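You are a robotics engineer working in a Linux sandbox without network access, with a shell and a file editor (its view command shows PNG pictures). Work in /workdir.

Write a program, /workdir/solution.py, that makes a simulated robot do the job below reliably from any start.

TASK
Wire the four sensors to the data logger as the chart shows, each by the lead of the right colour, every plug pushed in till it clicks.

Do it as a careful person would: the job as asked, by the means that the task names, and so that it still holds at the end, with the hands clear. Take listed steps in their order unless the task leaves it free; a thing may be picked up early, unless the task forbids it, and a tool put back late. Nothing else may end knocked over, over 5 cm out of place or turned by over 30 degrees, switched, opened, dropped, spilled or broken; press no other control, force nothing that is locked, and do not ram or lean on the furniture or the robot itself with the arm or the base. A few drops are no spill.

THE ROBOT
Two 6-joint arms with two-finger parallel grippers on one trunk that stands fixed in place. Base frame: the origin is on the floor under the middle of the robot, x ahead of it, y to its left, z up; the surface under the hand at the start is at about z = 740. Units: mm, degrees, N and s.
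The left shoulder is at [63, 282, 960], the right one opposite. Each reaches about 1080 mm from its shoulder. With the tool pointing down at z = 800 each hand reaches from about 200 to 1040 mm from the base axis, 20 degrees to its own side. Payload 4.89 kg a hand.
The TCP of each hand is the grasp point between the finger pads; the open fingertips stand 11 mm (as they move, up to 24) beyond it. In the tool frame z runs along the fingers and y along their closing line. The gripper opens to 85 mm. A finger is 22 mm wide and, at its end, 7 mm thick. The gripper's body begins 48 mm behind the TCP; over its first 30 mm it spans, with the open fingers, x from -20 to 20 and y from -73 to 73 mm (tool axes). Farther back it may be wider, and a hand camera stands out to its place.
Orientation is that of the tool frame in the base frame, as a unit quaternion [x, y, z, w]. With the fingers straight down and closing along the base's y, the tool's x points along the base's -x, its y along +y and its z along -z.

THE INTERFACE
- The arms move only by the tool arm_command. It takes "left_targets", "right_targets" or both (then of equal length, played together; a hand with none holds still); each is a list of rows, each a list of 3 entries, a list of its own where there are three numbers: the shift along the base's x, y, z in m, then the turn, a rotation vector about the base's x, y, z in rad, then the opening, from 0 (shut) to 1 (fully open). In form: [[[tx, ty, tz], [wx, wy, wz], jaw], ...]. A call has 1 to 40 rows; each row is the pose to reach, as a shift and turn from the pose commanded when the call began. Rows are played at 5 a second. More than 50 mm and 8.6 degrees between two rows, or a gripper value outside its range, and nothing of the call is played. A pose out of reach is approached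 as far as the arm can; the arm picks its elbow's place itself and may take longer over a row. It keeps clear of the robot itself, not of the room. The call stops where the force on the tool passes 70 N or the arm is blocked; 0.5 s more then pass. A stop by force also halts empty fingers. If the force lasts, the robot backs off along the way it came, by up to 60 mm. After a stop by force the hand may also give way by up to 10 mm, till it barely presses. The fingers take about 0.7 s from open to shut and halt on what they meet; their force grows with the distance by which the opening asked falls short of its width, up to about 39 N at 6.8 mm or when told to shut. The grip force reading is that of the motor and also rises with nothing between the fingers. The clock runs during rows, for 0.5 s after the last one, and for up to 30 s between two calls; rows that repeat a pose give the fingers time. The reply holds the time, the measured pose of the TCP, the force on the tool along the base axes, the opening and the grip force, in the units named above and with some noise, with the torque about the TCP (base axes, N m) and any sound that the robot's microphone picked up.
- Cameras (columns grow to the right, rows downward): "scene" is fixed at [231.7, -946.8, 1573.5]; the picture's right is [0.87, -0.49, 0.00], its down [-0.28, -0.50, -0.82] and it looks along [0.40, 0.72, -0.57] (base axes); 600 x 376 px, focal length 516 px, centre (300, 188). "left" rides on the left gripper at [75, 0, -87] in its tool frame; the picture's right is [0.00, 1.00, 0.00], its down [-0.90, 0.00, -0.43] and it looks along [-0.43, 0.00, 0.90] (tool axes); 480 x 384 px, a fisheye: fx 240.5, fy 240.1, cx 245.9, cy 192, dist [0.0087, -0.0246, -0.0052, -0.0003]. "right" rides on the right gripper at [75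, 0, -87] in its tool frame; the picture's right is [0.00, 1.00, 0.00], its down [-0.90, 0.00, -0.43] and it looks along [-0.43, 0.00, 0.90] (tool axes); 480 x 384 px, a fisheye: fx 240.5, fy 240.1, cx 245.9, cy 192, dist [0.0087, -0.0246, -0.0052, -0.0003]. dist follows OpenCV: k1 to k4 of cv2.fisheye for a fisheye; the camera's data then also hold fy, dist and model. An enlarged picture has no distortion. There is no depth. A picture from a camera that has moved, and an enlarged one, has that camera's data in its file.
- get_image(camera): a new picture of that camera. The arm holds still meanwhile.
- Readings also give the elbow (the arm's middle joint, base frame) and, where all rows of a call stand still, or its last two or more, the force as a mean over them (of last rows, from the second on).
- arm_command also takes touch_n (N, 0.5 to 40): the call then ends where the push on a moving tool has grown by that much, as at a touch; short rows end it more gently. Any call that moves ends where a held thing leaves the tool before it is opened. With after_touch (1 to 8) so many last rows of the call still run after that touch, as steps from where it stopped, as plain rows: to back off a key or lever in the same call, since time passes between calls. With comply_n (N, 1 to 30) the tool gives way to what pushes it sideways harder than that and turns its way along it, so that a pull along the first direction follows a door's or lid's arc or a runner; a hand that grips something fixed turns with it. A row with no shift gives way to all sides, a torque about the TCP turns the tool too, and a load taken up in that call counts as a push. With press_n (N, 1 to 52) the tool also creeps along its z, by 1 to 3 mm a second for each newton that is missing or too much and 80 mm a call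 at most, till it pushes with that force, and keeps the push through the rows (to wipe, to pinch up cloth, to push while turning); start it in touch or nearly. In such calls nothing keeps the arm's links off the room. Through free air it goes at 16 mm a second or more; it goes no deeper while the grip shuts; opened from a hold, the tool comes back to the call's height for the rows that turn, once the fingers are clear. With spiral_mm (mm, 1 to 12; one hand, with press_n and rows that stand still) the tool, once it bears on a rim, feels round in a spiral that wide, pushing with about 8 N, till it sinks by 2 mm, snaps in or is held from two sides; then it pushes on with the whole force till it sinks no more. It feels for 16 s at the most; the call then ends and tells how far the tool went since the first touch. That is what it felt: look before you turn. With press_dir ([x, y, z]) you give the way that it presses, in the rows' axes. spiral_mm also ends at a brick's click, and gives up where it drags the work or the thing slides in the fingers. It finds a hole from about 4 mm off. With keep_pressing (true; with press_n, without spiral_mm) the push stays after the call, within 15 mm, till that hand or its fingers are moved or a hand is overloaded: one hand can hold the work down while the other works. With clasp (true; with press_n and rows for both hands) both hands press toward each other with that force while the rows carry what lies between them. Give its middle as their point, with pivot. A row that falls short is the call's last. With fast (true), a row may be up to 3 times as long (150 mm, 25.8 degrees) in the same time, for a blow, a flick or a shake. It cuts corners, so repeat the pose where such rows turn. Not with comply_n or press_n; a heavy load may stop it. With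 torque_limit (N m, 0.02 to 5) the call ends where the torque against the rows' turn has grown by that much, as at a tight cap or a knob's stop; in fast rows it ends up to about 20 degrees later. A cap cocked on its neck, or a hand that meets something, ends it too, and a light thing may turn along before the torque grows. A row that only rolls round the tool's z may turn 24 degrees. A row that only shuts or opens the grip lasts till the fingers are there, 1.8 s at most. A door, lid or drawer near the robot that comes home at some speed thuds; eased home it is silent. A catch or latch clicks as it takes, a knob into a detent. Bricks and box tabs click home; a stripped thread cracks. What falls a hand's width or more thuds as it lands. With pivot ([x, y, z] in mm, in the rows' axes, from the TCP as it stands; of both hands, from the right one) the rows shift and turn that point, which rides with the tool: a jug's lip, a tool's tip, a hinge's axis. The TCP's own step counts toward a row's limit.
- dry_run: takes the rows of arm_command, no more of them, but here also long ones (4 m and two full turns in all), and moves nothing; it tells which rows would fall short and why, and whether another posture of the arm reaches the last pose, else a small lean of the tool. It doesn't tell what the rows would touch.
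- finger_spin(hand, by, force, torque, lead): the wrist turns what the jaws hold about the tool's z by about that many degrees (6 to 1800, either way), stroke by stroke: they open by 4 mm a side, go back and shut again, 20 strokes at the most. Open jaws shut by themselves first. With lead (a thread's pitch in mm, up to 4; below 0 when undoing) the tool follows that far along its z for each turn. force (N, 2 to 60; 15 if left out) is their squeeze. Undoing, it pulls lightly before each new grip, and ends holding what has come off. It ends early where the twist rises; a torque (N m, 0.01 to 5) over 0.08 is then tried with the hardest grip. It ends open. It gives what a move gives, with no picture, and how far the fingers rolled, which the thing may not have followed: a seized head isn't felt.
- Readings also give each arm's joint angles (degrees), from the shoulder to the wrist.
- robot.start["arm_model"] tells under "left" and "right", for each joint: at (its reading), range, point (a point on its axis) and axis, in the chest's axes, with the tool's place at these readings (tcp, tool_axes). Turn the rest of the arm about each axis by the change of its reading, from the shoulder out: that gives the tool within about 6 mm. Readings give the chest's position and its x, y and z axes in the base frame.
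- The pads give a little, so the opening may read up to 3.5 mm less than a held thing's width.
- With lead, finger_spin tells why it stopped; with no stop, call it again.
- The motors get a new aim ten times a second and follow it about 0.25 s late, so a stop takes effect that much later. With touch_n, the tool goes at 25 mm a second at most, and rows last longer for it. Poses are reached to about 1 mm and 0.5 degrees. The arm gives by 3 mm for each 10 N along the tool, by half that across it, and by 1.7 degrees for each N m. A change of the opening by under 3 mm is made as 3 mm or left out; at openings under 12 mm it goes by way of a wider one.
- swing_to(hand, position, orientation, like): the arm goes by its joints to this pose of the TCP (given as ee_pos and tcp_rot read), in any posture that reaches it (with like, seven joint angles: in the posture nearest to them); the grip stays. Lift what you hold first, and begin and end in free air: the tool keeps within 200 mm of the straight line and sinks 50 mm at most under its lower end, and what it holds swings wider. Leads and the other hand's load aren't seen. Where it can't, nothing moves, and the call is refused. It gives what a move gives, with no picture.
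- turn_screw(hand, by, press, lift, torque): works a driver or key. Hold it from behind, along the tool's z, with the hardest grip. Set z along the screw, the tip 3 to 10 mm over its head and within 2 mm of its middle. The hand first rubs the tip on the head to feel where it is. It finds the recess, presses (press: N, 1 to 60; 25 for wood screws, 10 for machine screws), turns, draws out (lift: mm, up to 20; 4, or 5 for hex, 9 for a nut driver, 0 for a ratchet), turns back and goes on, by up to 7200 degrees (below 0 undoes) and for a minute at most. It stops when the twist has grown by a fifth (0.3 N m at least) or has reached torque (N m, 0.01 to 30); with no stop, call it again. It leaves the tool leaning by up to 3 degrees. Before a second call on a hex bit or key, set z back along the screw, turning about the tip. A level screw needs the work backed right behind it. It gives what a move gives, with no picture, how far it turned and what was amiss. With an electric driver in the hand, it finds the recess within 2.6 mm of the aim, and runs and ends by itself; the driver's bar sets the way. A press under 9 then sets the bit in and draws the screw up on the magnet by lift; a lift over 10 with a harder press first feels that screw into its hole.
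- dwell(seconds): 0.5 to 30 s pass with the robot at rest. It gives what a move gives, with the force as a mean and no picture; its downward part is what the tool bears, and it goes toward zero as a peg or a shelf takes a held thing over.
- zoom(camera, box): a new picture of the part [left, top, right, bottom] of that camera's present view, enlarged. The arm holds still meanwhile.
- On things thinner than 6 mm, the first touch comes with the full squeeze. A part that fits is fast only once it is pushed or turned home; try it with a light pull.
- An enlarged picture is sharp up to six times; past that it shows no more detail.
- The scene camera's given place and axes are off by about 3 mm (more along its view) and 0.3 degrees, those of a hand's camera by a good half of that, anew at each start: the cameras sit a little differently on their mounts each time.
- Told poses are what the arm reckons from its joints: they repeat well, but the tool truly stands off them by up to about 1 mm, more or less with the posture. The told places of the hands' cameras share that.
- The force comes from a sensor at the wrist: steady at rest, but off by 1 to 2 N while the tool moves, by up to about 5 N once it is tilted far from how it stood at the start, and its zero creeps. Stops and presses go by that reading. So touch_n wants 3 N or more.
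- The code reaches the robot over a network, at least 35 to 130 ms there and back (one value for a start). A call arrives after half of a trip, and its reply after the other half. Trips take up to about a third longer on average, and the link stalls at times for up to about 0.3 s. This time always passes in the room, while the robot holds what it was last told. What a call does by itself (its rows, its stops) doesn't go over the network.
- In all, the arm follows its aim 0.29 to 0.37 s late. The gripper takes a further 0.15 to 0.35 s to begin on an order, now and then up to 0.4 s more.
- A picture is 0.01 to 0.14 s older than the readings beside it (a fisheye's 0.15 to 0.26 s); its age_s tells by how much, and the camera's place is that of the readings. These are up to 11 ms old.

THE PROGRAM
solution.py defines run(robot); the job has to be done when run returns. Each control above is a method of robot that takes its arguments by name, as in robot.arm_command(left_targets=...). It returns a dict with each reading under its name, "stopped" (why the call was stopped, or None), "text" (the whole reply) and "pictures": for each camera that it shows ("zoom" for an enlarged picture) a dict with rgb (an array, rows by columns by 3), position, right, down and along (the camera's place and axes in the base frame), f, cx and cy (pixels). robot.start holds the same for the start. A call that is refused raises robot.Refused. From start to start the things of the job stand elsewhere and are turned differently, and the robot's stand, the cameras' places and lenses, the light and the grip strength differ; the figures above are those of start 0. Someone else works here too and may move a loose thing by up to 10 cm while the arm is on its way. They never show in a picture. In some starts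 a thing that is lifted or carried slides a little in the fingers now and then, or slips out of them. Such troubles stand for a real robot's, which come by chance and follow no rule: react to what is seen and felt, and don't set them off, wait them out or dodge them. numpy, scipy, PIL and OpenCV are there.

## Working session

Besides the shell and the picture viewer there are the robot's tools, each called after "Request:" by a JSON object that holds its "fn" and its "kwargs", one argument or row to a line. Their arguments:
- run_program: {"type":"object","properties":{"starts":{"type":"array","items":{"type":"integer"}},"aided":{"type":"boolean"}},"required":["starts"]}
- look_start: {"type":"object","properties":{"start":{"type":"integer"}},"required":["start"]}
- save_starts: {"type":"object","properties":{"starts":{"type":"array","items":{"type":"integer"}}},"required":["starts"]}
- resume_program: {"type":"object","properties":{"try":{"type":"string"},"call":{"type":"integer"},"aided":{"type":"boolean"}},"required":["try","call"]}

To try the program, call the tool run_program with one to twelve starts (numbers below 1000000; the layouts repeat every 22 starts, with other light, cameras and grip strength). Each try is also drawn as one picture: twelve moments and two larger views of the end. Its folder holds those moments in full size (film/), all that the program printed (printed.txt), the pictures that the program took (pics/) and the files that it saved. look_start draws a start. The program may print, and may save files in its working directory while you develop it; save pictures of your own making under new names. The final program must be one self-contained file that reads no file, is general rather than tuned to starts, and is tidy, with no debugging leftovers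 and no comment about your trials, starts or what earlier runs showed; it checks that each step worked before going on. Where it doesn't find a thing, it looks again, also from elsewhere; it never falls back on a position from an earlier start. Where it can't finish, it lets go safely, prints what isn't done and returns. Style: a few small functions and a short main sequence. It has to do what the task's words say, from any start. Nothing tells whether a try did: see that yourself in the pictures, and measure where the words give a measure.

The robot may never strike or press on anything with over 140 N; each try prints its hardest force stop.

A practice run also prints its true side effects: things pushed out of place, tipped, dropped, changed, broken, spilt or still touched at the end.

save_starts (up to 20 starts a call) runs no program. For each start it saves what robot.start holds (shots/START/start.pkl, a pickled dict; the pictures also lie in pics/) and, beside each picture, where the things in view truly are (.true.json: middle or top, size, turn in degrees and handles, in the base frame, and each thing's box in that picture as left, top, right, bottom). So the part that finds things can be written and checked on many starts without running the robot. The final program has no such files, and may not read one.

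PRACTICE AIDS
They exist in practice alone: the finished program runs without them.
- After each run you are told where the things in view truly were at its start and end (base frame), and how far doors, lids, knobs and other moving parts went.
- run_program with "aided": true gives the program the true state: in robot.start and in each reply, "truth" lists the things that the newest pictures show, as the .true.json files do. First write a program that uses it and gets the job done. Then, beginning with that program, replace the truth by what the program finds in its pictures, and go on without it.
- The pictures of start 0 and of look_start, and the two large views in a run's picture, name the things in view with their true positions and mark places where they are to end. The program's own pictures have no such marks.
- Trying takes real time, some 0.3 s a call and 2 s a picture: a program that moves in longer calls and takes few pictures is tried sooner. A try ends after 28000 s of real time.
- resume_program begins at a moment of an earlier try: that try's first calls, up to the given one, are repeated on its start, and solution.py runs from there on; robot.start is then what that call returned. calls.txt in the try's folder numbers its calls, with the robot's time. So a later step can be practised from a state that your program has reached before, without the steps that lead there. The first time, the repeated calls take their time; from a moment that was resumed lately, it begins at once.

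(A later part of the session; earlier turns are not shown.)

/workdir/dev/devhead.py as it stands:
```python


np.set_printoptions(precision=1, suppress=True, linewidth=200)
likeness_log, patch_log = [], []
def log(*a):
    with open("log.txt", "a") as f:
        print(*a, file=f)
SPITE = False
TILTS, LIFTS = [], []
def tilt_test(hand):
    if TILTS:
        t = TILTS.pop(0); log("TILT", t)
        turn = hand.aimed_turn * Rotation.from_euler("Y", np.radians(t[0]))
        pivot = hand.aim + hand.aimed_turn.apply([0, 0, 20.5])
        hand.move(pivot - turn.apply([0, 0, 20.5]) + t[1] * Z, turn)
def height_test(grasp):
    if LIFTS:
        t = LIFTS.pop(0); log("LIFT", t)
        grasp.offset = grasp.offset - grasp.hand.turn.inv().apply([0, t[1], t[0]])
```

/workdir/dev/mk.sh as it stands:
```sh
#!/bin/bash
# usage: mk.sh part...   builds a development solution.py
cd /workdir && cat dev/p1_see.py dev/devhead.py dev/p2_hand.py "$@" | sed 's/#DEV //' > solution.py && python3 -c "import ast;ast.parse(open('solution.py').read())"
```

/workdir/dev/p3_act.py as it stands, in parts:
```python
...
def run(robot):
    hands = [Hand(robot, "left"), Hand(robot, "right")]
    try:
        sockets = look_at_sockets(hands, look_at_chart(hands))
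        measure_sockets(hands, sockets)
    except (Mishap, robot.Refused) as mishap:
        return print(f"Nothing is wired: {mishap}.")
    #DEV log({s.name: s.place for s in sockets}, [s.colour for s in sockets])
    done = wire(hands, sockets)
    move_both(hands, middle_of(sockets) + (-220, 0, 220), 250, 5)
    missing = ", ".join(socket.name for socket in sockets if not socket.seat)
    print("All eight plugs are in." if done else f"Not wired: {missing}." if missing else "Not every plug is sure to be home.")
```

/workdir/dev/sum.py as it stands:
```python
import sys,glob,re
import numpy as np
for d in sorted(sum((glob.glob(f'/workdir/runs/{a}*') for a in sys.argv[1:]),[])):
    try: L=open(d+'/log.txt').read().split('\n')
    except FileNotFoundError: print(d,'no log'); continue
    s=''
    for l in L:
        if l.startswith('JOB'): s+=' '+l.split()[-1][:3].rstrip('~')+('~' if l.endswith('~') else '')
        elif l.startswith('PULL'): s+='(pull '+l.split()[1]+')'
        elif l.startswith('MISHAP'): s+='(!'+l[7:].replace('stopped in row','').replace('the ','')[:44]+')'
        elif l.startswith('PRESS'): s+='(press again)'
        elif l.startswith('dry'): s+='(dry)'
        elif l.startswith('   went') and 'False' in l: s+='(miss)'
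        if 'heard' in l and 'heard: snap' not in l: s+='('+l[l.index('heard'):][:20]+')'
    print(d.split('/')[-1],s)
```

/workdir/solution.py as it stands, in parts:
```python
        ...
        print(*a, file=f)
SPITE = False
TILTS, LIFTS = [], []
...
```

Request:
{"fn": "run_program", "kwargs": {
  "starts": [396,400,405,406,407,409,410,412,413,415,416,417]
}}

```text
start 396: the program ran to its end; ended at 473 s after 285 calls; force stops 0; side effects: none; picture: runs/025_start396/film.png
truly, at the start (base frame, mm): green lead middle [574.0, 156.0, 742.0]; green plug middle [684.0, 269.0, 747.0], turned -67.0 degrees; green plug middle [717.0, 149.0, 747.0], turned -63.0 degrees; red lead middle [617.0, 45.0, 745.0]; red plug middle [761.0, 75.0, 747.0], turned -101.0 degrees; red plug middle [743.0, -31.0, 747.0], turned -98.0 degrees; yellow lead middle [664.0, -41.0, 743.0]; yellow plug middle [817.0, -23.0, 747.0], turned -111.0 degrees; yellow plug middle [767.0, -154.0, 747.0], turned -110.0 degrees; blue lead middle [623.0, -273.0, 743.0]; blue plug middle [768.0, -223.0, 747.0], turned -98.0 degrees; blue plug middle [748.0, -362.0, 747.0], turned -98.0 degrees
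truly, at the end (base frame, mm): green lead middle [747.0, 160.0, 761.0]; green plug middle [869.0, 300.0, 780.0], turned -90.0 degrees; green plug middle [869.0, 20.0, 780.0], turned -90.0 degrees; red lead middle [753.0, 137.0, 758.0]; red plug middle [869.0, 60.0, 780.0], turned -90.0 degrees; red plug middle [869.0, 180.0, 780.0], turned -90.0 degrees; yellow lead middle [734.0, -115.0, 757.0]; yellow plug middle [869.0, -60.0, 779.0], turned -90.0 degrees; yellow plug middle [869.0, -180.0, 780.0], turned -90.0 degrees; blue lead middle [747.0, -161.0, 761.0]; blue plug middle [869.0, -20.0, 780.0], turned -90.0 degrees; blue plug middle [869.0, -300.0, 780.0], turned -90.0 degrees
All eight plugs are in.

start 400: the program ran to its end; ended at 446 s after 267 calls; force stops 0; side effects: none; picture: runs/025_start400/film.png
truly, at the start (base frame, mm): green lead middle [555.0, 245.0, 741.0]; green plug middle [687.0, 324.0, 747.0], turned -86.0 degrees; green plug middle [694.0, 184.0, 747.0], turned -86.0 degrees; red lead middle [635.0, 183.0, 744.0]; red plug middle [788.0, 204.0, 747.0], turned -110.0 degrees; red plug middle [741.0, 72.0, 747.0], turned -109.0 degrees; yellow lead middle [682.0, 94.0, 743.0]; yellow plug middle [834.0, 74.0, 747.0], turned -125.0 degrees; yellow plug middle [753.0, -41.0, 747.0], turned -125.0 degrees; blue lead middle [649.0, -233.0, 743.0]; blue plug middle [785.0, -162.0, 747.0], turned -90.0 degrees; blue plug middle [786.0, -302.0, 747.0], turned -90.0 degrees
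truly, at the end (base frame, mm): green lead middle [747.0, 211.0, 762.0]; green plug middle [869.0, 350.0, 780.0], turned -90.0 degrees; green plug middle [869.0, 70.0, 780.0], turned -90.0 degrees; red lead middle [734.0, 171.0, 757.0]; red plug middle [869.0, 230.0, 780.0], turned -90.0 degrees; red plug middle [869.0, 110.0, 780.0], turned -90.0 degrees; yellow lead middle [735.0, -74.0, 757.0]; yellow plug middle [869.0, -10.0, 780.0], turned -90.0 degrees; yellow plug middle [869.0, -130.0, 780.0], turned -90.0 degrees; blue lead middle [747.0, -111.0, 761.0]; blue plug middle [869.0, 30.0, 780.0], turned -90.0 degrees; blue plug middle [869.0, -250.0, 780.0], turned -90.0 degrees
All eight plugs are in.

start 405: the program ran to its end; ended at 443 s after 264 calls; force stops 0; side effects: none; picture: runs/025_start405/film.png
truly, at the start (base frame, mm): green lead middle [609.0, 272.0, 744.0]; green plug middle [763.0, 277.0, 747.0], turned -119.0 degrees; green plug middle [693.0, 135.0, 747.0], turned -119.0 degrees; red lead middle [590.0, 127.0, 743.0]; red plug middle [718.0, 223.0, 747.0], turned -81.0 degrees; red plug middle [730.0, 81.0, 747.0], turned -81.0 degrees; yellow lead middle [604.0, -85.0, 743.0]; yellow plug middle [714.0, 22.0, 747.0], turned -73.0 degrees; yellow plug middle [755.0, -111.0, 747.0], turned -73.0 degrees; blue lead middle [496.0, -211.0, 737.0]; blue plug middle [630.0, -132.0, 748.0], turned -84.0 degrees; blue plug middle [633.0, -277.0, 747.0], turned -89.0 degrees
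truly, at the end (base frame, mm): green lead middle [697.0, 211.0, 762.0]; green plug middle [819.0, 350.0, 780.0], turned -90.0 degrees; green plug middle [819.0, 70.0, 780.0], turned -90.0 degrees; red lead middle [684.0, 164.0, 757.0]; red plug middle [819.0, 230.0, 780.0], turned -90.0 degrees; red plug middle [819.0, 110.0, 780.0], turned -90.0 degrees; yellow lead middle [685.0, -66.0, 757.0]; yellow plug middle [819.0, -10.0, 780.0], turned -90.0 degrees; yellow plug middle [819.0, -130.0, 780.0], turned -90.0 degrees; blue lead middle [697.0, -111.0, 761.0]; blue plug middle [819.0, 30.0, 780.0], turned -90.0 degrees; blue plug middle [819.0, -250.0, 780.0], turned -90.0 degrees
All eight plugs are in.

start 406: the program ran to its end; ended at 593 s after 341 calls; force stops 0; side effects: none; picture: runs/025_start406/film.png
truly, at the start (base frame, mm): green lead middle [637.0, 300.0, 744.0]; green plug middle [753.0, 403.0, 747.0], turned -76.0 degrees; green plug middle [785.0, 269.0, 747.0], turned -77.0 degrees; red lead middle [636.0, 177.0, 745.0]; red plug middle [798.0, 165.0, 747.0], turned -118.0 degrees; red plug middle [706.0, 43.0, 747.0], turned -122.0 degrees; yellow lead middle [656.0, 31.0, 743.0]; yellow plug middle [794.0, 98.0, 747.0], turned -95.0 degrees; yellow plug middle [790.0, -46.0, 747.0], turned -94.0 degrees; blue lead middle [588.0, -225.0, 742.0]; blue plug middle [715.0, -140.0, 747.0], turned -84.0 degrees; blue plug middle [731.0, -279.0, 747.0], turned -84.0 degrees
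truly, at the end (base frame, mm): green lead middle [747.0, 210.0, 761.0]; green plug middle [869.0, 350.0, 780.0], turned -90.0 degrees; green plug middle [869.0, 70.0, 780.0], turned -90.0 degrees; red lead middle [735.0, 173.0, 757.0]; red plug middle [869.0, 230.0, 780.0], turned -90.0 degrees; red plug middle [869.0, 110.0, 780.0], turned -90.0 degrees; yellow lead middle [734.0, -67.0, 757.0]; yellow plug middle [869.0, -10.0, 780.0], turned -90.0 degrees; yellow plug middle [869.0, -130.0, 780.0], turned -90.0 degrees; blue lead middle [747.0, -111.0, 761.0]; blue plug middle [869.0, 30.0, 780.0], turned -90.0 degrees; blue plug middle [869.0, -250.0, 780.0], turned -90.0 degrees
All eight plugs are in.

start 407: the program ran to its end; ended at 420 s after 245 calls; force stops 0; side effects: none; picture: runs/025_start407/film.png
truly, at the start (base frame, mm): green lead middle [634.0, 348.0, 743.0]; green plug middle [786.0, 330.0, 747.0], turned -124.0 degrees; green plug middle [708.0, 213.0, 747.0], turned -124.0 degrees; red lead middle [607.0, -9.0, 744.0]; red plug middle [639.0, 127.0, 747.0], turned -48.0 degrees; red plug middle [774.0, 36.0, 747.0], turned -61.0 degrees; yellow lead middle [599.0, -33.0, 743.0]; yellow plug middle [755.0, -44.0, 747.0], turned -123.0 degrees; yellow plug middle [679.0, -163.0, 747.0], turned -121.0 degrees; blue lead middle [585.0, -279.0, 743.0]; blue plug middle [728.0, -224.0, 747.0], turned -96.0 degrees; blue plug middle [713.0, -363.0, 747.0], turned -96.0 degrees
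truly, at the end (base frame, mm): green lead middle [697.0, 161.0, 759.0]; green plug middle [819.0, 300.0, 780.0], turned -90.0 degrees; green plug middle [819.0, 20.0, 780.0], turned -90.0 degrees; red lead middle [696.0, 84.0, 758.0]; red plug middle [819.0, 180.0, 780.0], turned -90.0 degrees; red plug middle [819.0, 60.0, 780.0], turned -90.0 degrees; yellow lead middle [694.0, -83.0, 757.0]; yellow plug middle [819.0, -180.0, 780.0], turned -90.0 degrees; blue lead middle [697.0, -160.0, 760.0]; blue plug middle [819.0, -20.0, 780.0], turned -90.0 degrees; blue plug middle [819.0, -300.0, 780.0], turned -90.0 degrees
All eight plugs are in.

start 409: the program ran to its end; ended at 422 s after 264 calls; force stops 0; side effects: none; picture: runs/025_start409/film.png
truly, at the start (base frame, mm): green lead middle [507.0, 258.0, 739.0]; green plug middle [642.0, 329.0, 747.0], turned -90.0 degrees; green plug middle [645.0, 189.0, 747.0], turned -90.0 degrees; red lead middle [641.0, 219.0, 743.0]; red plug middle [794.0, 228.0, 747.0], turned -114.0 degrees; red plug middle [737.0, 100.0, 747.0], turned -114.0 degrees; yellow lead middle [614.0, -85.0, 744.0]; yellow plug middle [724.0, 24.0, 747.0], turned -73.0 degrees; yellow plug middle [764.0, -111.0, 747.0], turned -67.0 degrees; blue lead middle [618.0, -62.0, 745.0]; blue plug middle [766.0, -62.0, 747.0], turned -116.0 degrees; blue plug middle [712.0, -188.0, 747.0], turned -116.0 degrees
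truly, at the end (base frame, mm): green lead middle [697.0, 211.0, 761.0]; green plug middle [819.0, 350.0, 780.0], turned -90.0 degrees; green plug middle [819.0, 70.0, 780.0], turned -90.0 degrees; red lead middle [684.0, 174.0, 756.0]; red plug middle [819.0, 230.0, 779.0], turned -90.0 degrees; red plug middle [819.0, 110.0, 780.0], turned -90.0 degrees; yellow lead middle [684.0, -71.0, 757.0]; yellow plug middle [819.0, -10.0, 779.0], turned -90.0 degrees; yellow plug middle [819.0, -130.0, 780.0], turned -90.0 degrees; blue lead middle [697.0, -110.0, 759.0]; blue plug middle [819.0, 30.0, 780.0], turned -90.0 degrees; blue plug middle [819.0, -250.0, 780.0], turned -91.0 degrees
All eight plugs are in.

start 410: the program ran to its end; ended at 467 s after 280 calls; force stops 0; side effects: none; picture: runs/025_start410/film.png
truly, at the start (base frame, mm): green lead middle [641.0, 191.0, 744.0]; green plug middle [749.0, 303.0, 747.0], turned -69.0 degrees; green plug middle [790.0, 171.0, 747.0], turned -72.0 degrees; red lead middle [642.0, 251.0, 744.0]; red plug middle [795.0, 239.0, 747.0], turned -121.0 degrees; red plug middle [723.0, 119.0, 747.0], turned -124.0 degrees; yellow lead middle [608.0, 48.0, 744.0]; yellow plug middle [758.0, 17.0, 747.0], turned -129.0 degrees; yellow plug middle [669.0, -92.0, 747.0], turned -129.0 degrees; blue lead middle [624.0, -310.0, 743.0]; blue plug middle [731.0, -201.0, 747.0], turned -72.0 degrees; blue plug middle [776.0, -333.0, 747.0], turned -71.0 degrees
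truly, at the end (base frame, mm): green lead middle [704.0, 186.0, 760.0]; green plug middle [819.0, 350.0, 780.0], turned -89.0 degrees; green plug middle [819.0, 70.0, 780.0], turned -90.0 degrees; red lead middle [691.0, 152.0, 757.0]; red plug middle [819.0, 230.0, 780.0], turned -90.0 degrees; red plug middle [819.0, 109.0, 780.0], turned -89.0 degrees; yellow lead middle [705.0, -17.0, 758.0]; yellow plug middle [819.0, -10.0, 780.0], turned -91.0 degrees; yellow plug middle [819.0, -130.0, 780.0], turned -90.0 degrees; blue lead middle [697.0, -110.0, 758.0]; blue plug middle [819.0, 30.0, 780.0], turned -90.0 degrees; blue plug middle [819.0, -250.0, 779.0], turned -90.0 degrees
All eight plugs are in.

start 412: the program ran to its end; ended at 433 s after 264 calls; force stops 0; side effects: none; picture: runs/025_start412/film.png
truly, at the start (base frame, mm): green lead middle [682.0, 351.0, 743.0]; green plug middle [828.0, 410.0, 747.0], turned -91.0 degrees; green plug middle [809.0, 281.0, 747.0], turned -91.0 degrees; red lead middle [663.0, 222.0, 745.0]; red plug middle [811.0, 186.0, 747.0], turned -126.0 degrees; red plug middle [732.0, 87.0, 747.0], turned -130.0 degrees; yellow lead middle [673.0, 90.0, 744.0]; yellow plug middle [819.0, 116.0, 747.0], turned -109.0 degrees; yellow plug middle [787.0, -21.0, 747.0], turned -111.0 degrees; blue lead middle [710.0, -229.0, 743.0]; blue plug middle [838.0, -145.0, 747.0], turned -84.0 degrees; blue plug middle [853.0, -284.0, 747.0], turned -84.0 degrees
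truly, at the end (base frame, mm): green lead middle [747.0, 211.0, 762.0]; green plug middle [869.0, 350.0, 780.0], turned -90.0 degrees; green plug middle [869.0, 70.0, 780.0], turned -90.0 degrees; red lead middle [735.0, 174.0, 757.0]; red plug middle [869.0, 230.0, 780.0], turned -90.0 degrees; red plug middle [869.0, 110.0, 780.0], turned -90.0 degrees; yellow lead middle [735.0, -65.0, 757.0]; yellow plug middle [869.0, -10.0, 780.0], turned -90.0 degrees; yellow plug middle [869.0, -130.0, 780.0], turned -90.0 degrees; blue lead middle [747.0, -111.0, 761.0]; blue plug middle [869.0, 30.0, 780.0], turned -90.0 degrees; blue plug middle [869.0, -250.0, 780.0], turned -90.0 degrees
All eight plugs are in.

start 413: the program ran to its end; ended at 450 s after 263 calls; force stops 0; side effects: none; picture: runs/025_start413/film.png
truly, at the start (base frame, mm): green lead middle [581.0, 192.0, 742.0]; green plug middle [697.0, 292.0, 747.0], turned -76.0 degrees; green plug middle [730.0, 156.0, 747.0], turned -76.0 degrees; red lead middle [634.0, -116.0, 743.0]; red plug middle [723.0, -4.0, 747.0], turned -73.0 degrees; red plug middle [799.0, -130.0, 747.0], turned -69.0 degrees; yellow lead middle [618.0, -140.0, 744.0]; yellow plug middle [755.0, -76.0, 747.0], turned -88.0 degrees; yellow plug middle [754.0, -202.0, 747.0], turned -90.0 degrees; blue lead middle [653.0, -312.0, 743.0]; blue plug middle [801.0, -274.0, 747.0], turned -103.0 degrees; blue plug middle [771.0, -410.0, 747.0], turned -103.0 degrees
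truly, at the end (base frame, mm): green lead middle [748.0, 110.0, 762.0]; green plug middle [869.0, 250.0, 780.0], turned -90.0 degrees; green plug middle [869.0, -30.0, 780.0], turned -90.0 degrees; red lead middle [734.0, 71.0, 757.0]; red plug middle [869.0, 130.0, 780.0], turned -90.0 degrees; red plug middle [869.0, 10.0, 780.0], turned -90.0 degrees; yellow lead middle [735.0, -174.0, 757.0]; yellow plug middle [869.0, -110.0, 780.0], turned -90.0 degrees; yellow plug middle [869.0, -230.0, 780.0], turned -90.0 degrees; blue lead middle [747.0, -211.0, 761.0]; blue plug middle [869.0, -70.0, 780.0], turned -90.0 degrees; blue plug middle [869.0, -350.0, 780.0], turned -90.0 degrees
All eight plugs are in.

start 415: the program ran to its end; ended at 422 s after 246 calls; force stops 0; side effects: none; picture: runs/025_start415/film.png
truly, at the start (base frame, mm): green lead middle [534.0, 170.0, 742.0]; green plug middle [660.0, 258.0, 747.0], turned -82.0 degrees; green plug middle [679.0, 119.0, 747.0], turned -82.0 degrees; red lead middle [642.0, -100.0, 743.0]; red plug middle [777.0, -32.0, 747.0], turned -89.0 degrees; red plug middle [780.0, -172.0, 747.0], turned -88.0 degrees; yellow lead middle [611.0, -218.0, 745.0]; yellow plug middle [737.0, -133.0, 747.0], turned -87.0 degrees; yellow plug middle [756.0, -273.0, 747.0], turned -82.0 degrees; blue lead middle [555.0, -341.0, 743.0]; blue plug middle [640.0, -213.0, 747.0], turned -59.0 degrees; blue plug middle [708.0, -335.0, 747.0], turned -60.0 degrees
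truly, at the end (base frame, mm): green lead middle [697.0, 61.0, 762.0]; green plug middle [819.0, 200.0, 780.0], turned -90.0 degrees; green plug middle [819.0, -80.0, 780.0], turned -90.0 degrees; red lead middle [684.0, 23.0, 757.0]; red plug middle [819.0, 80.0, 780.0], turned -90.0 degrees; red plug middle [819.0, -40.0, 780.0], turned -90.0 degrees; yellow lead middle [684.0, -215.0, 758.0]; yellow plug middle [819.0, -160.0, 780.0], turned -90.0 degrees; yellow plug middle [819.0, -280.0, 780.0], turned -90.0 degrees; blue lead middle [697.0, -261.0, 759.0]; blue plug middle [819.0, -120.0, 780.0], turned -90.0 degrees; blue plug middle [819.0, -400.0, 780.0], turned -90.0 degrees
All eight plugs are in.

start 416: the program ran to its end; ended at 418 s after 247 calls; force stops 0; side effects: none; picture: runs/025_start416/film.png
truly, at the start (base frame, mm): green lead middle [688.0, 73.0, 743.0]; green plug middle [788.0, 184.0, 747.0], turned -67.0 degrees; green plug middle [844.0, 56.0, 747.0], turned -66.0 degrees; red lead middle [603.0, -77.0, 744.0]; red plug middle [733.0, 3.0, 747.0], turned -85.0 degrees; red plug middle [745.0, -136.0, 747.0], turned -88.0 degrees; yellow lead middle [643.0, -169.0, 743.0]; yellow plug middle [745.0, -54.0, 747.0], turned -69.0 degrees; yellow plug middle [795.0, -185.0, 747.0], turned -69.0 degrees; blue lead middle [679.0, -407.0, 743.0]; blue plug middle [799.0, -310.0, 747.0], turned -78.0 degrees; blue plug middle [827.0, -448.0, 747.0], turned -78.0 degrees
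truly, at the end (base frame, mm): green lead middle [748.0, 114.0, 759.0]; green plug middle [869.0, 250.0, 780.0], turned -90.0 degrees; green plug middle [869.0, -30.0, 780.0], turned -90.0 degrees; red lead middle [734.0, 70.0, 758.0]; red plug middle [869.0, 130.0, 780.0], turned -90.0 degrees; red plug middle [869.0, 10.0, 780.0], turned -90.0 degrees; yellow lead middle [737.0, -189.0, 757.0]; yellow plug middle [869.0, -110.0, 780.0], turned -90.0 degrees; yellow plug middle [869.0, -230.0, 780.0], turned -90.0 degrees; blue lead middle [747.0, -208.0, 761.0]; blue plug middle [869.0, -70.0, 780.0], turned -90.0 degrees; blue plug middle [869.0, -350.0, 780.0], turned -90.0 degrees
All eight plugs are in.

start 417: the program ran to its end; ended at 473 s after 283 calls; force stops 0; side effects: none; picture: runs/025_start417/film.png
truly, at the start (base frame, mm): green lead middle [537.0, 179.0, 743.0]; green plug middle [622.0, 307.0, 747.0], turned -60.0 degrees; green plug middle [691.0, 185.0, 747.0], turned -61.0 degrees; red lead middle [650.0, 150.0, 743.0]; red plug middle [785.0, 222.0, 747.0], turned -89.0 degrees; red plug middle [787.0, 82.0, 747.0], turned -89.0 degrees; yellow lead middle [628.0, 7.0, 744.0]; yellow plug middle [713.0, 161.0, 747.0], turned -45.0 degrees; yellow plug middle [767.0, 1.0, 747.0], turned -61.0 degrees; blue lead middle [506.0, -174.0, 739.0]; blue plug middle [600.0, -52.0, 747.0], turned -66.0 degrees; blue plug middle [659.0, -180.0, 747.0], turned -65.0 degrees
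truly, at the end (base frame, mm): green lead middle [697.0, 211.0, 762.0]; green plug middle [819.0, 350.0, 780.0], turned -90.0 degrees; green plug middle [819.0, 70.0, 780.0], turned -90.0 degrees; red lead middle [684.0, 173.0, 757.0]; red plug middle [819.0, 230.0, 780.0], turned -90.0 degrees; red plug middle [819.0, 110.0, 780.0], turned -90.0 degrees; yellow lead middle [685.0, -74.0, 757.0]; yellow plug middle [819.0, -10.0, 780.0], turned -90.0 degrees; yellow plug middle [819.0, -130.0, 780.0], turned -90.0 degrees; blue lead middle [697.0, -111.0, 761.0]; blue plug middle [819.0, 30.0, 780.0], turned -90.0 degrees; blue plug middle [819.0, -250.0, 780.0], turned -90.0 degrees
All eight plugs are in.
```

```bash
cd /workdir; python3 dev/sum.py 025
```

```text
025_start396  BEA GPS 1~(pull lift) 4(miss)(miss) LAM LEA 3 1 2(pull cord) 2(pull cord) 2
025_start400  LEA BEA GPS 3~(pull lift) LAM 1 4 3 2(pull lift) 2
025_start405  GPS BEA 4 3~(pull lift) LAM 2~(pull lift) 1 LEA 2 3
025_start406  GPS BEA LAM 1~(pull lift) 4 1 LEA 2(pull cord) 2(pull lift) 2 3(pull cord) 3(pull lift) 3(press again)
025_start407  GPS BEA LEA LAM 4 1(pull lift) 1 3 2
025_start409  LEA BEA GPS 2~(pull lift) 1 2 LAM 4 3(! 4 (right hand): held thing left tool; comma) 3
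025_start410  BEA 1(pull lift) 1 LAM GPS LEA 2(pull lift) 4 2(pull cord) 2 3
025_start412  BEA LEA GPS LAM~(pull lift) 4 1 2 3~(pull lift) LAM 3
025_start413  BEA GPS LAM LEA 4~(pull lift) 1 4 3 2(pull lift) 2
025_start415  LAM LEA BEA GPS 4~(pull lift) 1 2 4 3
025_start416  GPS LEA LAM 1 2 4 3 BEA(pull lift) BEA
025_start417  BEA GPS 2~(pull lift) LEA 3~(pull lift) LAM 4(! 7 (right hand): held thing left tool; comma) 4 1 2 3
```

View /workdir/runs/025_start407/film.png

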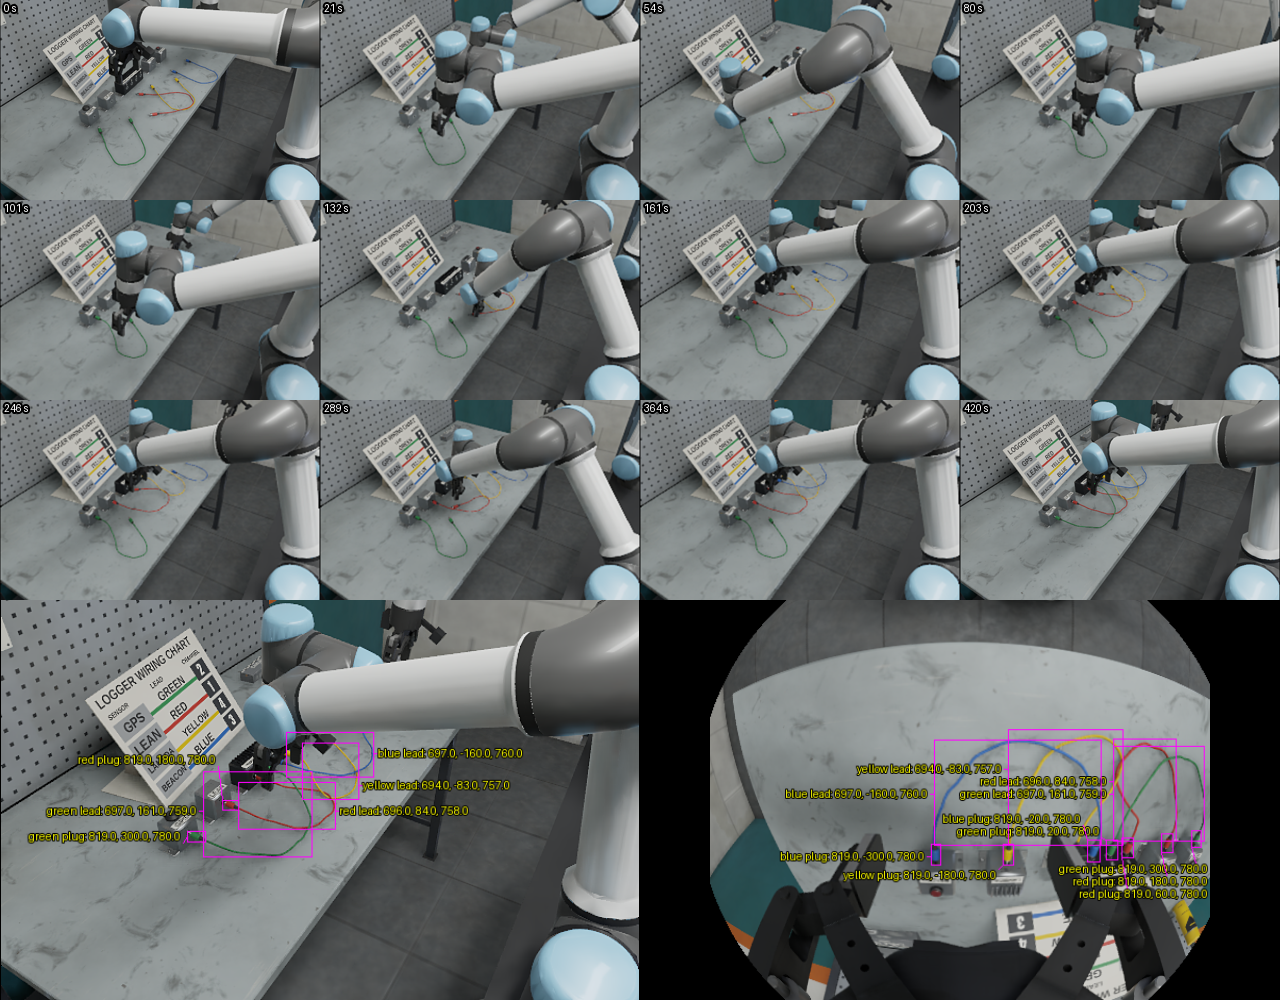

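```bash
cd /workdir && awk '/^JOB.* 4$/{p=1} p{print} /seated 4/{if(p)exit}' runs/025_start396/log.txt | cut -c1-200 | tail -22; grep -B3 -A12 'PRESS AGAIN' runs/025_start406/log.txt | cut -c1-170; grep 'seated' runs/025_start407/log.txt | tail -8
```

```text
   in hand [816.  -22.2 745.9] [ 1.1  0.7 -1.1] [-21.1  -0.6] 0.81 0.0
  r 170.9 [807.3 -18.8 821.8] F [ 0.   1.1 -0.1] open 14.0 {'touch_n': 6} 
  r 173.5 [827.6 -59.7 821.7] F [0.2 0.5 0.1] open 14.0 {'touch_n': 6} 
  r 174.7 [827.7 -59.4 798.8] F [-0.1  0.2  0.7] open 14.0  
   in hand [837.1 -59.3 777.4] [ 1.2  0.  -2.5] [-0.1 10.3] 0.85 0.0
   ring 7 [ 0.2 -0.8  0. ] 0.43
  r 176.2 [846.5 -59.4 798.6] F [-0.2  0.8  0.6] open 14.0  
  r 178.5 [852.4 -59.7 797.8] F [-1.3  0.2 -0.4] open 14.0 {'touch_n': 20} stopped in row 9 (right hand): the force on the tool changed by as much as was asked; the commanded pose now l
   went 6.6 False [ 0.2 -1. ]
  r 179.5 [851.7 -60.  799.4] F [ 0.3  0.3 -0.4] open 14.0  
  r 189.3 [858.  -59.6 801.3] F [-0.8 -0.3  0.9] open 14.0 {'press_n': 10, 'spiral_mm': 5, 'press_dir': [1, 0, 0]} stopped in row 2 (right hand): it sank and bears again, or is held from two sides; th
   went 12.2 False [0.3 2.5]
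   in hand [862.4 -59.2 778.9] [ 2.3  0.2 -3.5] [ 0.3 -0.2] 0.83 0.0
  r 190.6 [858.  -59.6 801.3] F [-0.1 -0.1  0.1] open 14.0  
  r 192.6 [862.9 -59.5 801.4] F [-2.5 -0.2  1.9] open 14.0 {'touch_n': 20} stopped in row 8 (right hand): the force on the tool changed by as much as was asked; the commanded pose now l heard: snap
   went 17.1 True [0.4 2.6]
  r 194.1 [863.1 -59.5 801.6] F [-17.7  -1.3   4.1] open 14.0  
  r 195.1 [862.9 -59.5 801.3] F [-9.2 -0.2  3.5] open 14.0  
   release [2.6 0.  1.8]
  r 196.9 [862.9 -59.5 801.4] F [-1.   0.8  0.4] open 23.6  
  r 198.2 [860.9 -59.  841.7] F [ 0.7 -0.4 -0.4] open 23.6  
   seated 4 [-0.29, -0.38, 0.0] 0.0 0.86 True 
  r 533.3 [ 584.2 -429.8  999.3] F [-0.2  0.  -1.2] open 23.6  
  l 535.8 [862.3 350.1 842. ] F [-1.9  0.1  1.3] open 24.3  
   seated GPS [-0.4, 0.03, 0.0] 0.1 0.91 True again
PRESS AGAIN GPS
  l 537.1 [861.2 349.9 841.4] F [-1.8 -0.2  1.1] open 24.3  
  l 540.2 [861.2 349.8 799.3] F [-1.3 -0.3  1.9] open 24.3 {'touch_n': 8} 
  l 541.8 [861.1 350.3 799.2] F [-2.6  2.1  2.2] open 14.1  
  l 543.4 [861.4 350.4 799.6] F [-2.6  1.3  1.8] open 14.1 {'touch_n': 20} stopped in row 5 (left hand): the force on the tool changed by as much as was asked; the comman
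  l 544.9 [861.5 350.3 799.7] F [-19.4   2.8   4.3] open 14.1  
  l 546.0 [861.3 350.4 799.5] F [-9.   0.8  2.2] open 14.1  
   release [0. 0. 0.]
  l 548.0 [861.3 350.4 799.5] F [-1.9  0.1  1.2] open 23.6  
  l 549.1 [862.3 350.7 841.5] F [-1.   0.   1.6] open 23.6  
   seated GPS [0.3, 0.55, 0.0] 0.3 0.9 True 
  l 550.8 [862.9 229.9 841.4] F [-1.8  0.6  1.7] open 23.6  
   seated LEAN [-0.09, -0.04, 0.0] -0.3 0.76 True again
   seated GPS [-0.1, -0.03, 0.0] 0.6 0.91 True again
   seated LEAN [-0.22, -0.06, 0.0] -0.1 0.8 True again
   seated 1 [-0.13, 0.0, 0.0] 0.3 0.9 True again
   seated 2 [-0.15, 0.07, 0.0] -0.1 0.91 True again
   seated 3 [-0.04, 0.05, 0.0] -0.1 0.85 True again
   seated 4 [-0.05, -0.08, 0.0] -0.3 0.83 True again
   seated LAMBDA [0.0, -0.06, 0.0] -0.2 0.9 True again
   seated BEACON [0.12, -0.16, 0.0] -0.5 0.88 True again
```

```bash
cd /workdir && sed -i 's/middle_of(sockets) + (-220, 0, 220), 250, 5/middle_of(sockets) + (-150, 0, 270), 220, 5/' dev/p3_act.py && dev/mk.sh dev/p3_act.py && sed -i 's/^SPITE = False/SPITE = True/' solution.py && grep -n 'SPITE' solution.py | cut -c1-120
```

```text
439:SPITE = True
728:        if SPITE: return -harm[end] - min(end.crowding, 30) + 2 * socket.misses + 40 * waiting(socket, sockets)
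732:    if SPITE: return best, jobs[best], False
```

Request:
{"fn": "run_program", "kwargs": {
  "starts": [418,422,428,429,431,432,434,435,437,439]
}}

```text
start 418: the program ran to its end; ended at 515 s after 303 calls; force stops 0; side effects: none; picture: runs/026_start418/film.png
truly, at the start (base frame, mm): green lead middle [574.0, 156.0, 742.0]; green plug middle [684.0, 269.0, 747.0], turned -67.0 degrees; green plug middle [717.0, 149.0, 747.0], turned -63.0 degrees; red lead middle [617.0, 45.0, 745.0]; red plug middle [761.0, 75.0, 747.0], turned -101.0 degrees; red plug middle [743.0, -31.0, 747.0], turned -98.0 degrees; yellow lead middle [664.0, -41.0, 743.0]; yellow plug middle [817.0, -23.0, 747.0], turned -111.0 degrees; yellow plug middle [767.0, -154.0, 747.0], turned -110.0 degrees; blue lead middle [623.0, -273.0, 743.0]; blue plug middle [768.0, -223.0, 747.0], turned -98.0 degrees; blue plug middle [748.0, -362.0, 747.0], turned -98.0 degrees
truly, at the end (base frame, mm): green lead middle [747.0, 160.0, 759.0]; green plug middle [869.0, 300.0, 780.0], turned -90.0 degrees; green plug middle [869.0, 20.0, 780.0], turned -90.0 degrees; red lead middle [734.0, 114.0, 758.0]; red plug middle [869.0, 180.0, 780.0], turned -90.0 degrees; red plug middle [869.0, 60.0, 780.0], turned -90.0 degrees; yellow lead middle [738.0, -102.0, 757.0]; yellow plug middle [869.0, -60.0, 780.0], turned -90.0 degrees; yellow plug middle [869.0, -180.0, 780.0], turned -90.0 degrees; blue lead middle [747.0, -159.0, 762.0]; blue plug middle [869.0, -20.0, 780.0], turned -90.0 degrees; blue plug middle [869.0, -300.0, 780.0], turned -90.0 degrees
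All eight plugs are in.

start 422: the program ran to its end; ended at 748 s after 420 calls; force stops 0; side effects: none; picture: runs/026_start422/film.png
truly, at the start (base frame, mm): green lead middle [555.0, 245.0, 741.0]; green plug middle [687.0, 324.0, 747.0], turned -86.0 degrees; green plug middle [694.0, 184.0, 747.0], turned -86.0 degrees; red lead middle [635.0, 183.0, 744.0]; red plug middle [788.0, 204.0, 747.0], turned -110.0 degrees; red plug middle [741.0, 72.0, 747.0], turned -109.0 degrees; yellow lead middle [682.0, 94.0, 743.0]; yellow plug middle [834.0, 74.0, 747.0], turned -125.0 degrees; yellow plug middle [753.0, -41.0, 747.0], turned -125.0 degrees; blue lead middle [649.0, -233.0, 743.0]; blue plug middle [785.0, -162.0, 747.0], turned -90.0 degrees; blue plug middle [786.0, -302.0, 747.0], turned -90.0 degrees
truly, at the end (base frame, mm): green lead middle [747.0, 211.0, 762.0]; green plug middle [869.0, 350.0, 780.0], turned -90.0 degrees; green plug middle [869.0, 70.0, 780.0], turned -90.0 degrees; red lead middle [735.0, 174.0, 757.0]; red plug middle [869.0, 230.0, 780.0], turned -90.0 degrees; red plug middle [869.0, 110.0, 780.0], turned -90.0 degrees; yellow lead middle [779.0, -15.0, 757.0]; yellow plug middle [869.0, -130.0, 780.0], turned -91.0 degrees; yellow plug middle [869.0, -10.0, 780.0], turned -90.0 degrees; blue lead middle [748.0, -109.0, 758.0]; blue plug middle [869.0, 30.0, 780.0], turned -90.0 degrees; blue plug middle [869.0, -250.0, 780.0], turned -90.0 degrees
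All eight plugs are in.

start 428: the program ran to its end; ended at 504 s after 309 calls; force stops 0; side effects: none; picture: runs/026_start428/film.png
truly, at the start (base frame, mm): green lead middle [637.0, 300.0, 744.0]; green plug middle [753.0, 403.0, 747.0], turned -76.0 degrees; green plug middle [785.0, 269.0, 747.0], turned -77.0 degrees; red lead middle [636.0, 177.0, 745.0]; red plug middle [798.0, 165.0, 747.0], turned -118.0 degrees; red plug middle [706.0, 43.0, 747.0], turned -122.0 degrees; yellow lead middle [656.0, 31.0, 743.0]; yellow plug middle [794.0, 98.0, 747.0], turned -95.0 degrees; yellow plug middle [790.0, -46.0, 747.0], turned -94.0 degrees; blue lead middle [588.0, -225.0, 742.0]; blue plug middle [715.0, -140.0, 747.0], turned -84.0 degrees; blue plug middle [731.0, -279.0, 747.0], turned -84.0 degrees
truly, at the end (base frame, mm): green lead middle [749.0, 217.0, 761.0]; green plug middle [869.0, 350.0, 780.0], turned -90.0 degrees; green plug middle [869.0, 70.0, 780.0], turned -91.0 degrees; red lead middle [768.0, 127.0, 763.0]; red plug middle [869.0, 230.0, 780.0], turned -90.0 degrees; red plug middle [869.0, 110.0, 780.0], turned -90.0 degrees; yellow lead middle [735.0, -66.0, 757.0]; yellow plug middle [869.0, -10.0, 780.0], turned -90.0 degrees; yellow plug middle [869.0, -130.0, 780.0], turned -90.0 degrees; blue lead middle [747.0, -108.0, 761.0]; blue plug middle [869.0, 30.0, 780.0], turned -90.0 degrees; blue plug middle [869.0, -250.0, 780.0], turned -90.0 degrees
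All eight plugs are in.

start 429: the program ran to its end; ended at 428 s after 263 calls; force stops 0; side effects: none; picture: runs/026_start429/film.png
truly, at the start (base frame, mm): green lead middle [634.0, 348.0, 743.0]; green plug middle [786.0, 330.0, 747.0], turned -124.0 degrees; green plug middle [708.0, 213.0, 747.0], turned -124.0 degrees; red lead middle [607.0, -9.0, 744.0]; red plug middle [639.0, 127.0, 747.0], turned -48.0 degrees; red plug middle [774.0, 36.0, 747.0], turned -61.0 degrees; yellow lead middle [599.0, -33.0, 743.0]; yellow plug middle [755.0, -44.0, 747.0], turned -123.0 degrees; yellow plug middle [679.0, -163.0, 747.0], turned -121.0 degrees; blue lead middle [585.0, -279.0, 743.0]; blue plug middle [728.0, -224.0, 747.0], turned -96.0 degrees; blue plug middle [713.0, -363.0, 747.0], turned -96.0 degrees
truly, at the end (base frame, mm): green lead middle [697.0, 158.0, 759.0]; green plug middle [819.0, 300.0, 780.0], turned -90.0 degrees; green plug middle [819.0, 20.0, 780.0], turned -90.0 degrees; red lead middle [702.0, 69.0, 758.0]; red plug middle [819.0, 180.0, 780.0], turned -90.0 degrees; red plug middle [819.0, 60.0, 780.0], turned -90.0 degrees; yellow lead middle [689.0, -95.0, 757.0]; yellow plug middle [819.0, -60.0, 780.0], turned -90.0 degrees; yellow plug middle [819.0, -180.0, 780.0], turned -90.0 degrees; blue lead middle [697.0, -157.0, 761.0]; blue plug middle [819.0, -20.0, 780.0], turned -90.0 degrees; blue plug middle [819.0, -300.0, 780.0], turned -90.0 degrees
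All eight plugs are in.

start 431: the program ran to its end; ended at 354 s after 229 calls; force stops 0; side effects: none; picture: runs/026_start431/film.png
truly, at the start (base frame, mm): green lead middle [507.0, 258.0, 739.0]; green plug middle [642.0, 329.0, 747.0], turned -90.0 degrees; green plug middle [645.0, 189.0, 747.0], turned -90.0 degrees; red lead middle [641.0, 219.0, 743.0]; red plug middle [794.0, 228.0, 747.0], turned -114.0 degrees; red plug middle [737.0, 100.0, 747.0], turned -114.0 degrees; yellow lead middle [614.0, -85.0, 744.0]; yellow plug middle [724.0, 24.0, 747.0], turned -73.0 degrees; yellow plug middle [764.0, -111.0, 747.0], turned -67.0 degrees; blue lead middle [618.0, -62.0, 745.0]; blue plug middle [766.0, -62.0, 747.0], turned -116.0 degrees; blue plug middle [712.0, -188.0, 747.0], turned -116.0 degrees
truly, at the end (base frame, mm): green lead middle [697.0, 211.0, 762.0]; green plug middle [819.0, 350.0, 780.0], turned -90.0 degrees; green plug middle [819.0, 70.0, 780.0], turned -90.0 degrees; red lead middle [684.0, 171.0, 757.0]; red plug middle [819.0, 230.0, 780.0], turned -90.0 degrees; red plug middle [819.0, 110.0, 780.0], turned -90.0 degrees; yellow lead middle [684.0, -71.0, 758.0]; yellow plug middle [819.0, -10.0, 780.0], turned -90.0 degrees; yellow plug middle [819.0, -130.0, 780.0], turned -90.0 degrees; blue lead middle [697.0, -108.0, 759.0]; blue plug middle [819.0, 30.0, 780.0], turned -90.0 degrees; blue plug middle [819.0, -250.0, 780.0], turned -90.0 degrees
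All eight plugs are in.

start 432: the program ran to its end; ended at 661 s after 377 calls; force stops 0; side effects: none; picture: runs/026_start432/film.png
truly, at the start (base frame, mm): green lead middle [641.0, 191.0, 744.0]; green plug middle [749.0, 303.0, 747.0], turned -69.0 degrees; green plug middle [790.0, 171.0, 747.0], turned -72.0 degrees; red lead middle [642.0, 251.0, 744.0]; red plug middle [795.0, 239.0, 747.0], turned -121.0 degrees; red plug middle [723.0, 119.0, 747.0], turned -124.0 degrees; yellow lead middle [608.0, 48.0, 744.0]; yellow plug middle [758.0, 17.0, 747.0], turned -129.0 degrees; yellow plug middle [669.0, -92.0, 747.0], turned -129.0 degrees; blue lead middle [624.0, -310.0, 743.0]; blue plug middle [731.0, -201.0, 747.0], turned -72.0 degrees; blue plug middle [776.0, -333.0, 747.0], turned -71.0 degrees
truly, at the end (base frame, mm): green lead middle [705.0, 221.0, 762.0]; green plug middle [819.0, 350.0, 780.0], turned -90.0 degrees; green plug middle [819.0, 70.0, 780.0], turned -90.0 degrees; red lead middle [686.0, 180.0, 755.0]; red plug middle [819.0, 230.0, 780.0], turned -90.0 degrees; red plug middle [819.0, 110.0, 780.0], turned -90.0 degrees; yellow lead middle [685.0, -64.0, 757.0]; yellow plug middle [819.0, -10.0, 780.0], turned -90.0 degrees; yellow plug middle [819.0, -130.0, 780.0], turned -90.0 degrees; blue lead middle [697.0, -111.0, 761.0]; blue plug middle [819.0, 30.0, 780.0], turned -90.0 degrees; blue plug middle [819.0, -250.0, 780.0], turned -90.0 degrees
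All eight plugs are in.

start 434: the program ran to its end; ended at 474 s after 280 calls; force stops 0; side effects: none; picture: runs/026_start434/film.png
truly, at the start (base frame, mm): green lead middle [682.0, 351.0, 743.0]; green plug middle [828.0, 410.0, 747.0], turned -91.0 degrees; green plug middle [809.0, 281.0, 747.0], turned -91.0 degrees; red lead middle [663.0, 222.0, 745.0]; red plug middle [811.0, 186.0, 747.0], turned -126.0 degrees; red plug middle [732.0, 87.0, 747.0], turned -130.0 degrees; yellow lead middle [673.0, 90.0, 744.0]; yellow plug middle [819.0, 116.0, 747.0], turned -109.0 degrees; yellow plug middle [787.0, -21.0, 747.0], turned -111.0 degrees; blue lead middle [710.0, -229.0, 743.0]; blue plug middle [838.0, -145.0, 747.0], turned -84.0 degrees; blue plug middle [853.0, -284.0, 747.0], turned -84.0 degrees
truly, at the end (base frame, mm): green lead middle [747.0, 211.0, 762.0]; green plug middle [869.0, 350.0, 780.0], turned -90.0 degrees; green plug middle [869.0, 70.0, 780.0], turned -90.0 degrees; red lead middle [735.0, 173.0, 757.0]; red plug middle [869.0, 230.0, 780.0], turned -90.0 degrees; red plug middle [869.0, 110.0, 780.0], turned -90.0 degrees; yellow lead middle [735.0, -66.0, 757.0]; yellow plug middle [869.0, -10.0, 780.0], turned -90.0 degrees; yellow plug middle [869.0, -130.0, 780.0], turned -90.0 degrees; blue lead middle [747.0, -108.0, 761.0]; blue plug middle [869.0, 30.0, 779.0], turned -90.0 degrees; blue plug middle [869.0, -250.0, 780.0], turned -90.0 degrees
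All eight plugs are in.

start 435: the program ran to its end; ended at 368 s after 228 calls; force stops 0; side effects: none; picture: runs/026_start435/film.png
truly, at the start (base frame, mm): green lead middle [581.0, 192.0, 742.0]; green plug middle [697.0, 292.0, 747.0], turned -76.0 degrees; green plug middle [730.0, 156.0, 747.0], turned -76.0 degrees; red lead middle [634.0, -116.0, 743.0]; red plug middle [723.0, -4.0, 747.0], turned -73.0 degrees; red plug middle [799.0, -130.0, 747.0], turned -69.0 degrees; yellow lead middle [618.0, -140.0, 744.0]; yellow plug middle [755.0, -76.0, 747.0], turned -88.0 degrees; yellow plug middle [754.0, -202.0, 747.0], turned -90.0 degrees; blue lead middle [653.0, -312.0, 743.0]; blue plug middle [801.0, -274.0, 747.0], turned -103.0 degrees; blue plug middle [771.0, -410.0, 747.0], turned -103.0 degrees
truly, at the end (base frame, mm): green lead middle [747.0, 110.0, 761.0]; green plug middle [869.0, 250.0, 780.0], turned -90.0 degrees; green plug middle [869.0, -30.0, 780.0], turned -90.0 degrees; red lead middle [741.0, 38.0, 758.0]; red plug middle [869.0, 130.0, 780.0], turned -90.0 degrees; red plug middle [869.0, 10.0, 780.0], turned -90.0 degrees; yellow lead middle [746.0, -128.0, 758.0]; yellow plug middle [869.0, -110.0, 780.0], turned -90.0 degrees; yellow plug middle [869.0, -230.0, 780.0], turned -90.0 degrees; blue lead middle [747.0, -208.0, 759.0]; blue plug middle [869.0, -70.0, 780.0], turned -90.0 degrees; blue plug middle [869.0, -350.0, 780.0], turned -90.0 degrees
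All eight plugs are in.

start 437: the program ran to its end; ended at 616 s after 358 calls; force stops 0; side effects: none; picture: runs/026_start437/film.png
truly, at the start (base frame, mm): green lead middle [534.0, 171.0, 742.0]; green plug middle [660.0, 258.0, 747.0], turned -82.0 degrees; green plug middle [678.0, 119.0, 747.0], turned -82.0 degrees; red lead middle [642.0, -100.0, 743.0]; red plug middle [777.0, -32.0, 747.0], turned -89.0 degrees; red plug middle [780.0, -172.0, 747.0], turned -88.0 degrees; yellow lead middle [611.0, -218.0, 745.0]; yellow plug middle [737.0, -133.0, 747.0], turned -87.0 degrees; yellow plug middle [756.0, -273.0, 747.0], turned -82.0 degrees; blue lead middle [555.0, -341.0, 743.0]; blue plug middle [640.0, -213.0, 747.0], turned -59.0 degrees; blue plug middle [708.0, -335.0, 747.0], turned -60.0 degrees
truly, at the end (base frame, mm): green lead middle [697.0, 61.0, 761.0]; green plug middle [819.0, 200.0, 780.0], turned -90.0 degrees; green plug middle [819.0, -80.0, 779.0], turned -90.0 degrees; red lead middle [685.0, 23.0, 757.0]; red plug middle [819.0, 80.0, 780.0], turned -90.0 degrees; red plug middle [819.0, -40.0, 780.0], turned -90.0 degrees; yellow lead middle [685.0, -206.0, 758.0]; yellow plug middle [819.0, -160.0, 780.0], turned -91.0 degrees; yellow plug middle [819.0, -280.0, 780.0], turned -91.0 degrees; blue lead middle [704.0, -240.0, 759.0]; blue plug middle [819.0, -120.0, 780.0], turned -90.0 degrees; blue plug middle [819.0, -400.0, 780.0], turned -90.0 degrees
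All eight plugs are in.

start 439: the program ran to its end; ended at 353 s after 229 calls; force stops 0; side effects: none; picture: runs/026_start439/film.png
truly, at the start (base frame, mm): green lead middle [537.0, 179.0, 743.0]; green plug middle [622.0, 307.0, 747.0], turned -60.0 degrees; green plug middle [691.0, 185.0, 747.0], turned -61.0 degrees; red lead middle [650.0, 150.0, 743.0]; red plug middle [785.0, 222.0, 747.0], turned -89.0 degrees; red plug middle [787.0, 82.0, 747.0], turned -89.0 degrees; yellow lead middle [628.0, 7.0, 744.0]; yellow plug middle [713.0, 161.0, 747.0], turned -45.0 degrees; yellow plug middle [767.0, 1.0, 747.0], turned -61.0 degrees; blue lead middle [506.0, -174.0, 739.0]; blue plug middle [600.0, -52.0, 747.0], turned -66.0 degrees; blue plug middle [659.0, -180.0, 747.0], turned -65.0 degrees
truly, at the end (base frame, mm): green lead middle [697.0, 211.0, 762.0]; green plug middle [819.0, 350.0, 780.0], turned -90.0 degrees; green plug middle [819.0, 70.0, 780.0], turned -90.0 degrees; red lead middle [684.0, 169.0, 757.0]; red plug middle [819.0, 230.0, 780.0], turned -90.0 degrees; red plug middle [819.0, 110.0, 780.0], turned -90.0 degrees; yellow lead middle [687.0, -89.0, 757.0]; yellow plug middle [819.0, -10.0, 780.0], turned -90.0 degrees; yellow plug middle [819.0, -130.0, 780.0], turned -90.0 degrees; blue lead middle [697.0, -107.0, 761.0]; blue plug middle [819.0, 30.0, 780.0], turned -90.0 degrees; blue plug middle [819.0, -250.0, 780.0], turned -90.0 degrees
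All eight plugs are in.
```

```bash
cd /workdir; python3 dev/sum.py 026
```

```text
026_start418  LEA 4 1(pull lift)(! 13 (left hand): force on tool changed by as) 1(pull cord) LAM 3 1(pull cord) 1 GPS 2 BEA(press again)
026_start422  4(pull lift) 4(pull lift) 1(pull cord) 1(pull lift) 4(pull lift) 4(pull lift)(!fingers came down on something) 4(pull lift) LAM 4(pull lift) 4(pull lift) 4(pull lift) 4(pull cord) 4 LEA 1 GPS 2 3 BEA
026_start428  4 1(pull lift) LEA 1 2(pull lift) GPS LAM 3(pull lift) 2 3 BEA(press again)
026_start429  1 4 LAM LEA GPS(! 2 (left hand): held thing left tool; comman) 2 3 BEA GPS(pull lift) GPS
026_start431  LAM 1 LEA 4 GPS 2 3 BEA
026_start432  LEA(pull lift) 1(pull lift) LEA 1(pull lift) 4 BEA GPS LAM 1 2(pull cord) 2(pull lift) 2(pull cord) 2(pull lift) 2 3(press again)
026_start434  4 1(pull lift) LAM 3(pull cord) 3(pull lift) LEA 1 GPS 2 3 BEA
026_start435  LEA 1 4 LAM GPS 2 3 BEA
026_start437  1(!fingers do not hold plug alone) 1(!fingers do not hold plug alone) 4 LAM 3 1(! 6 (left hand): held thing left tool; comman) LEA GPS BEA 1(pull lift)(! 14 (left hand): force on tool changed by as) 1(pull cord) 1 2(press again)(press again)
026_start439  LAM 1 4 LEA GPS 2 3 BEA
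```

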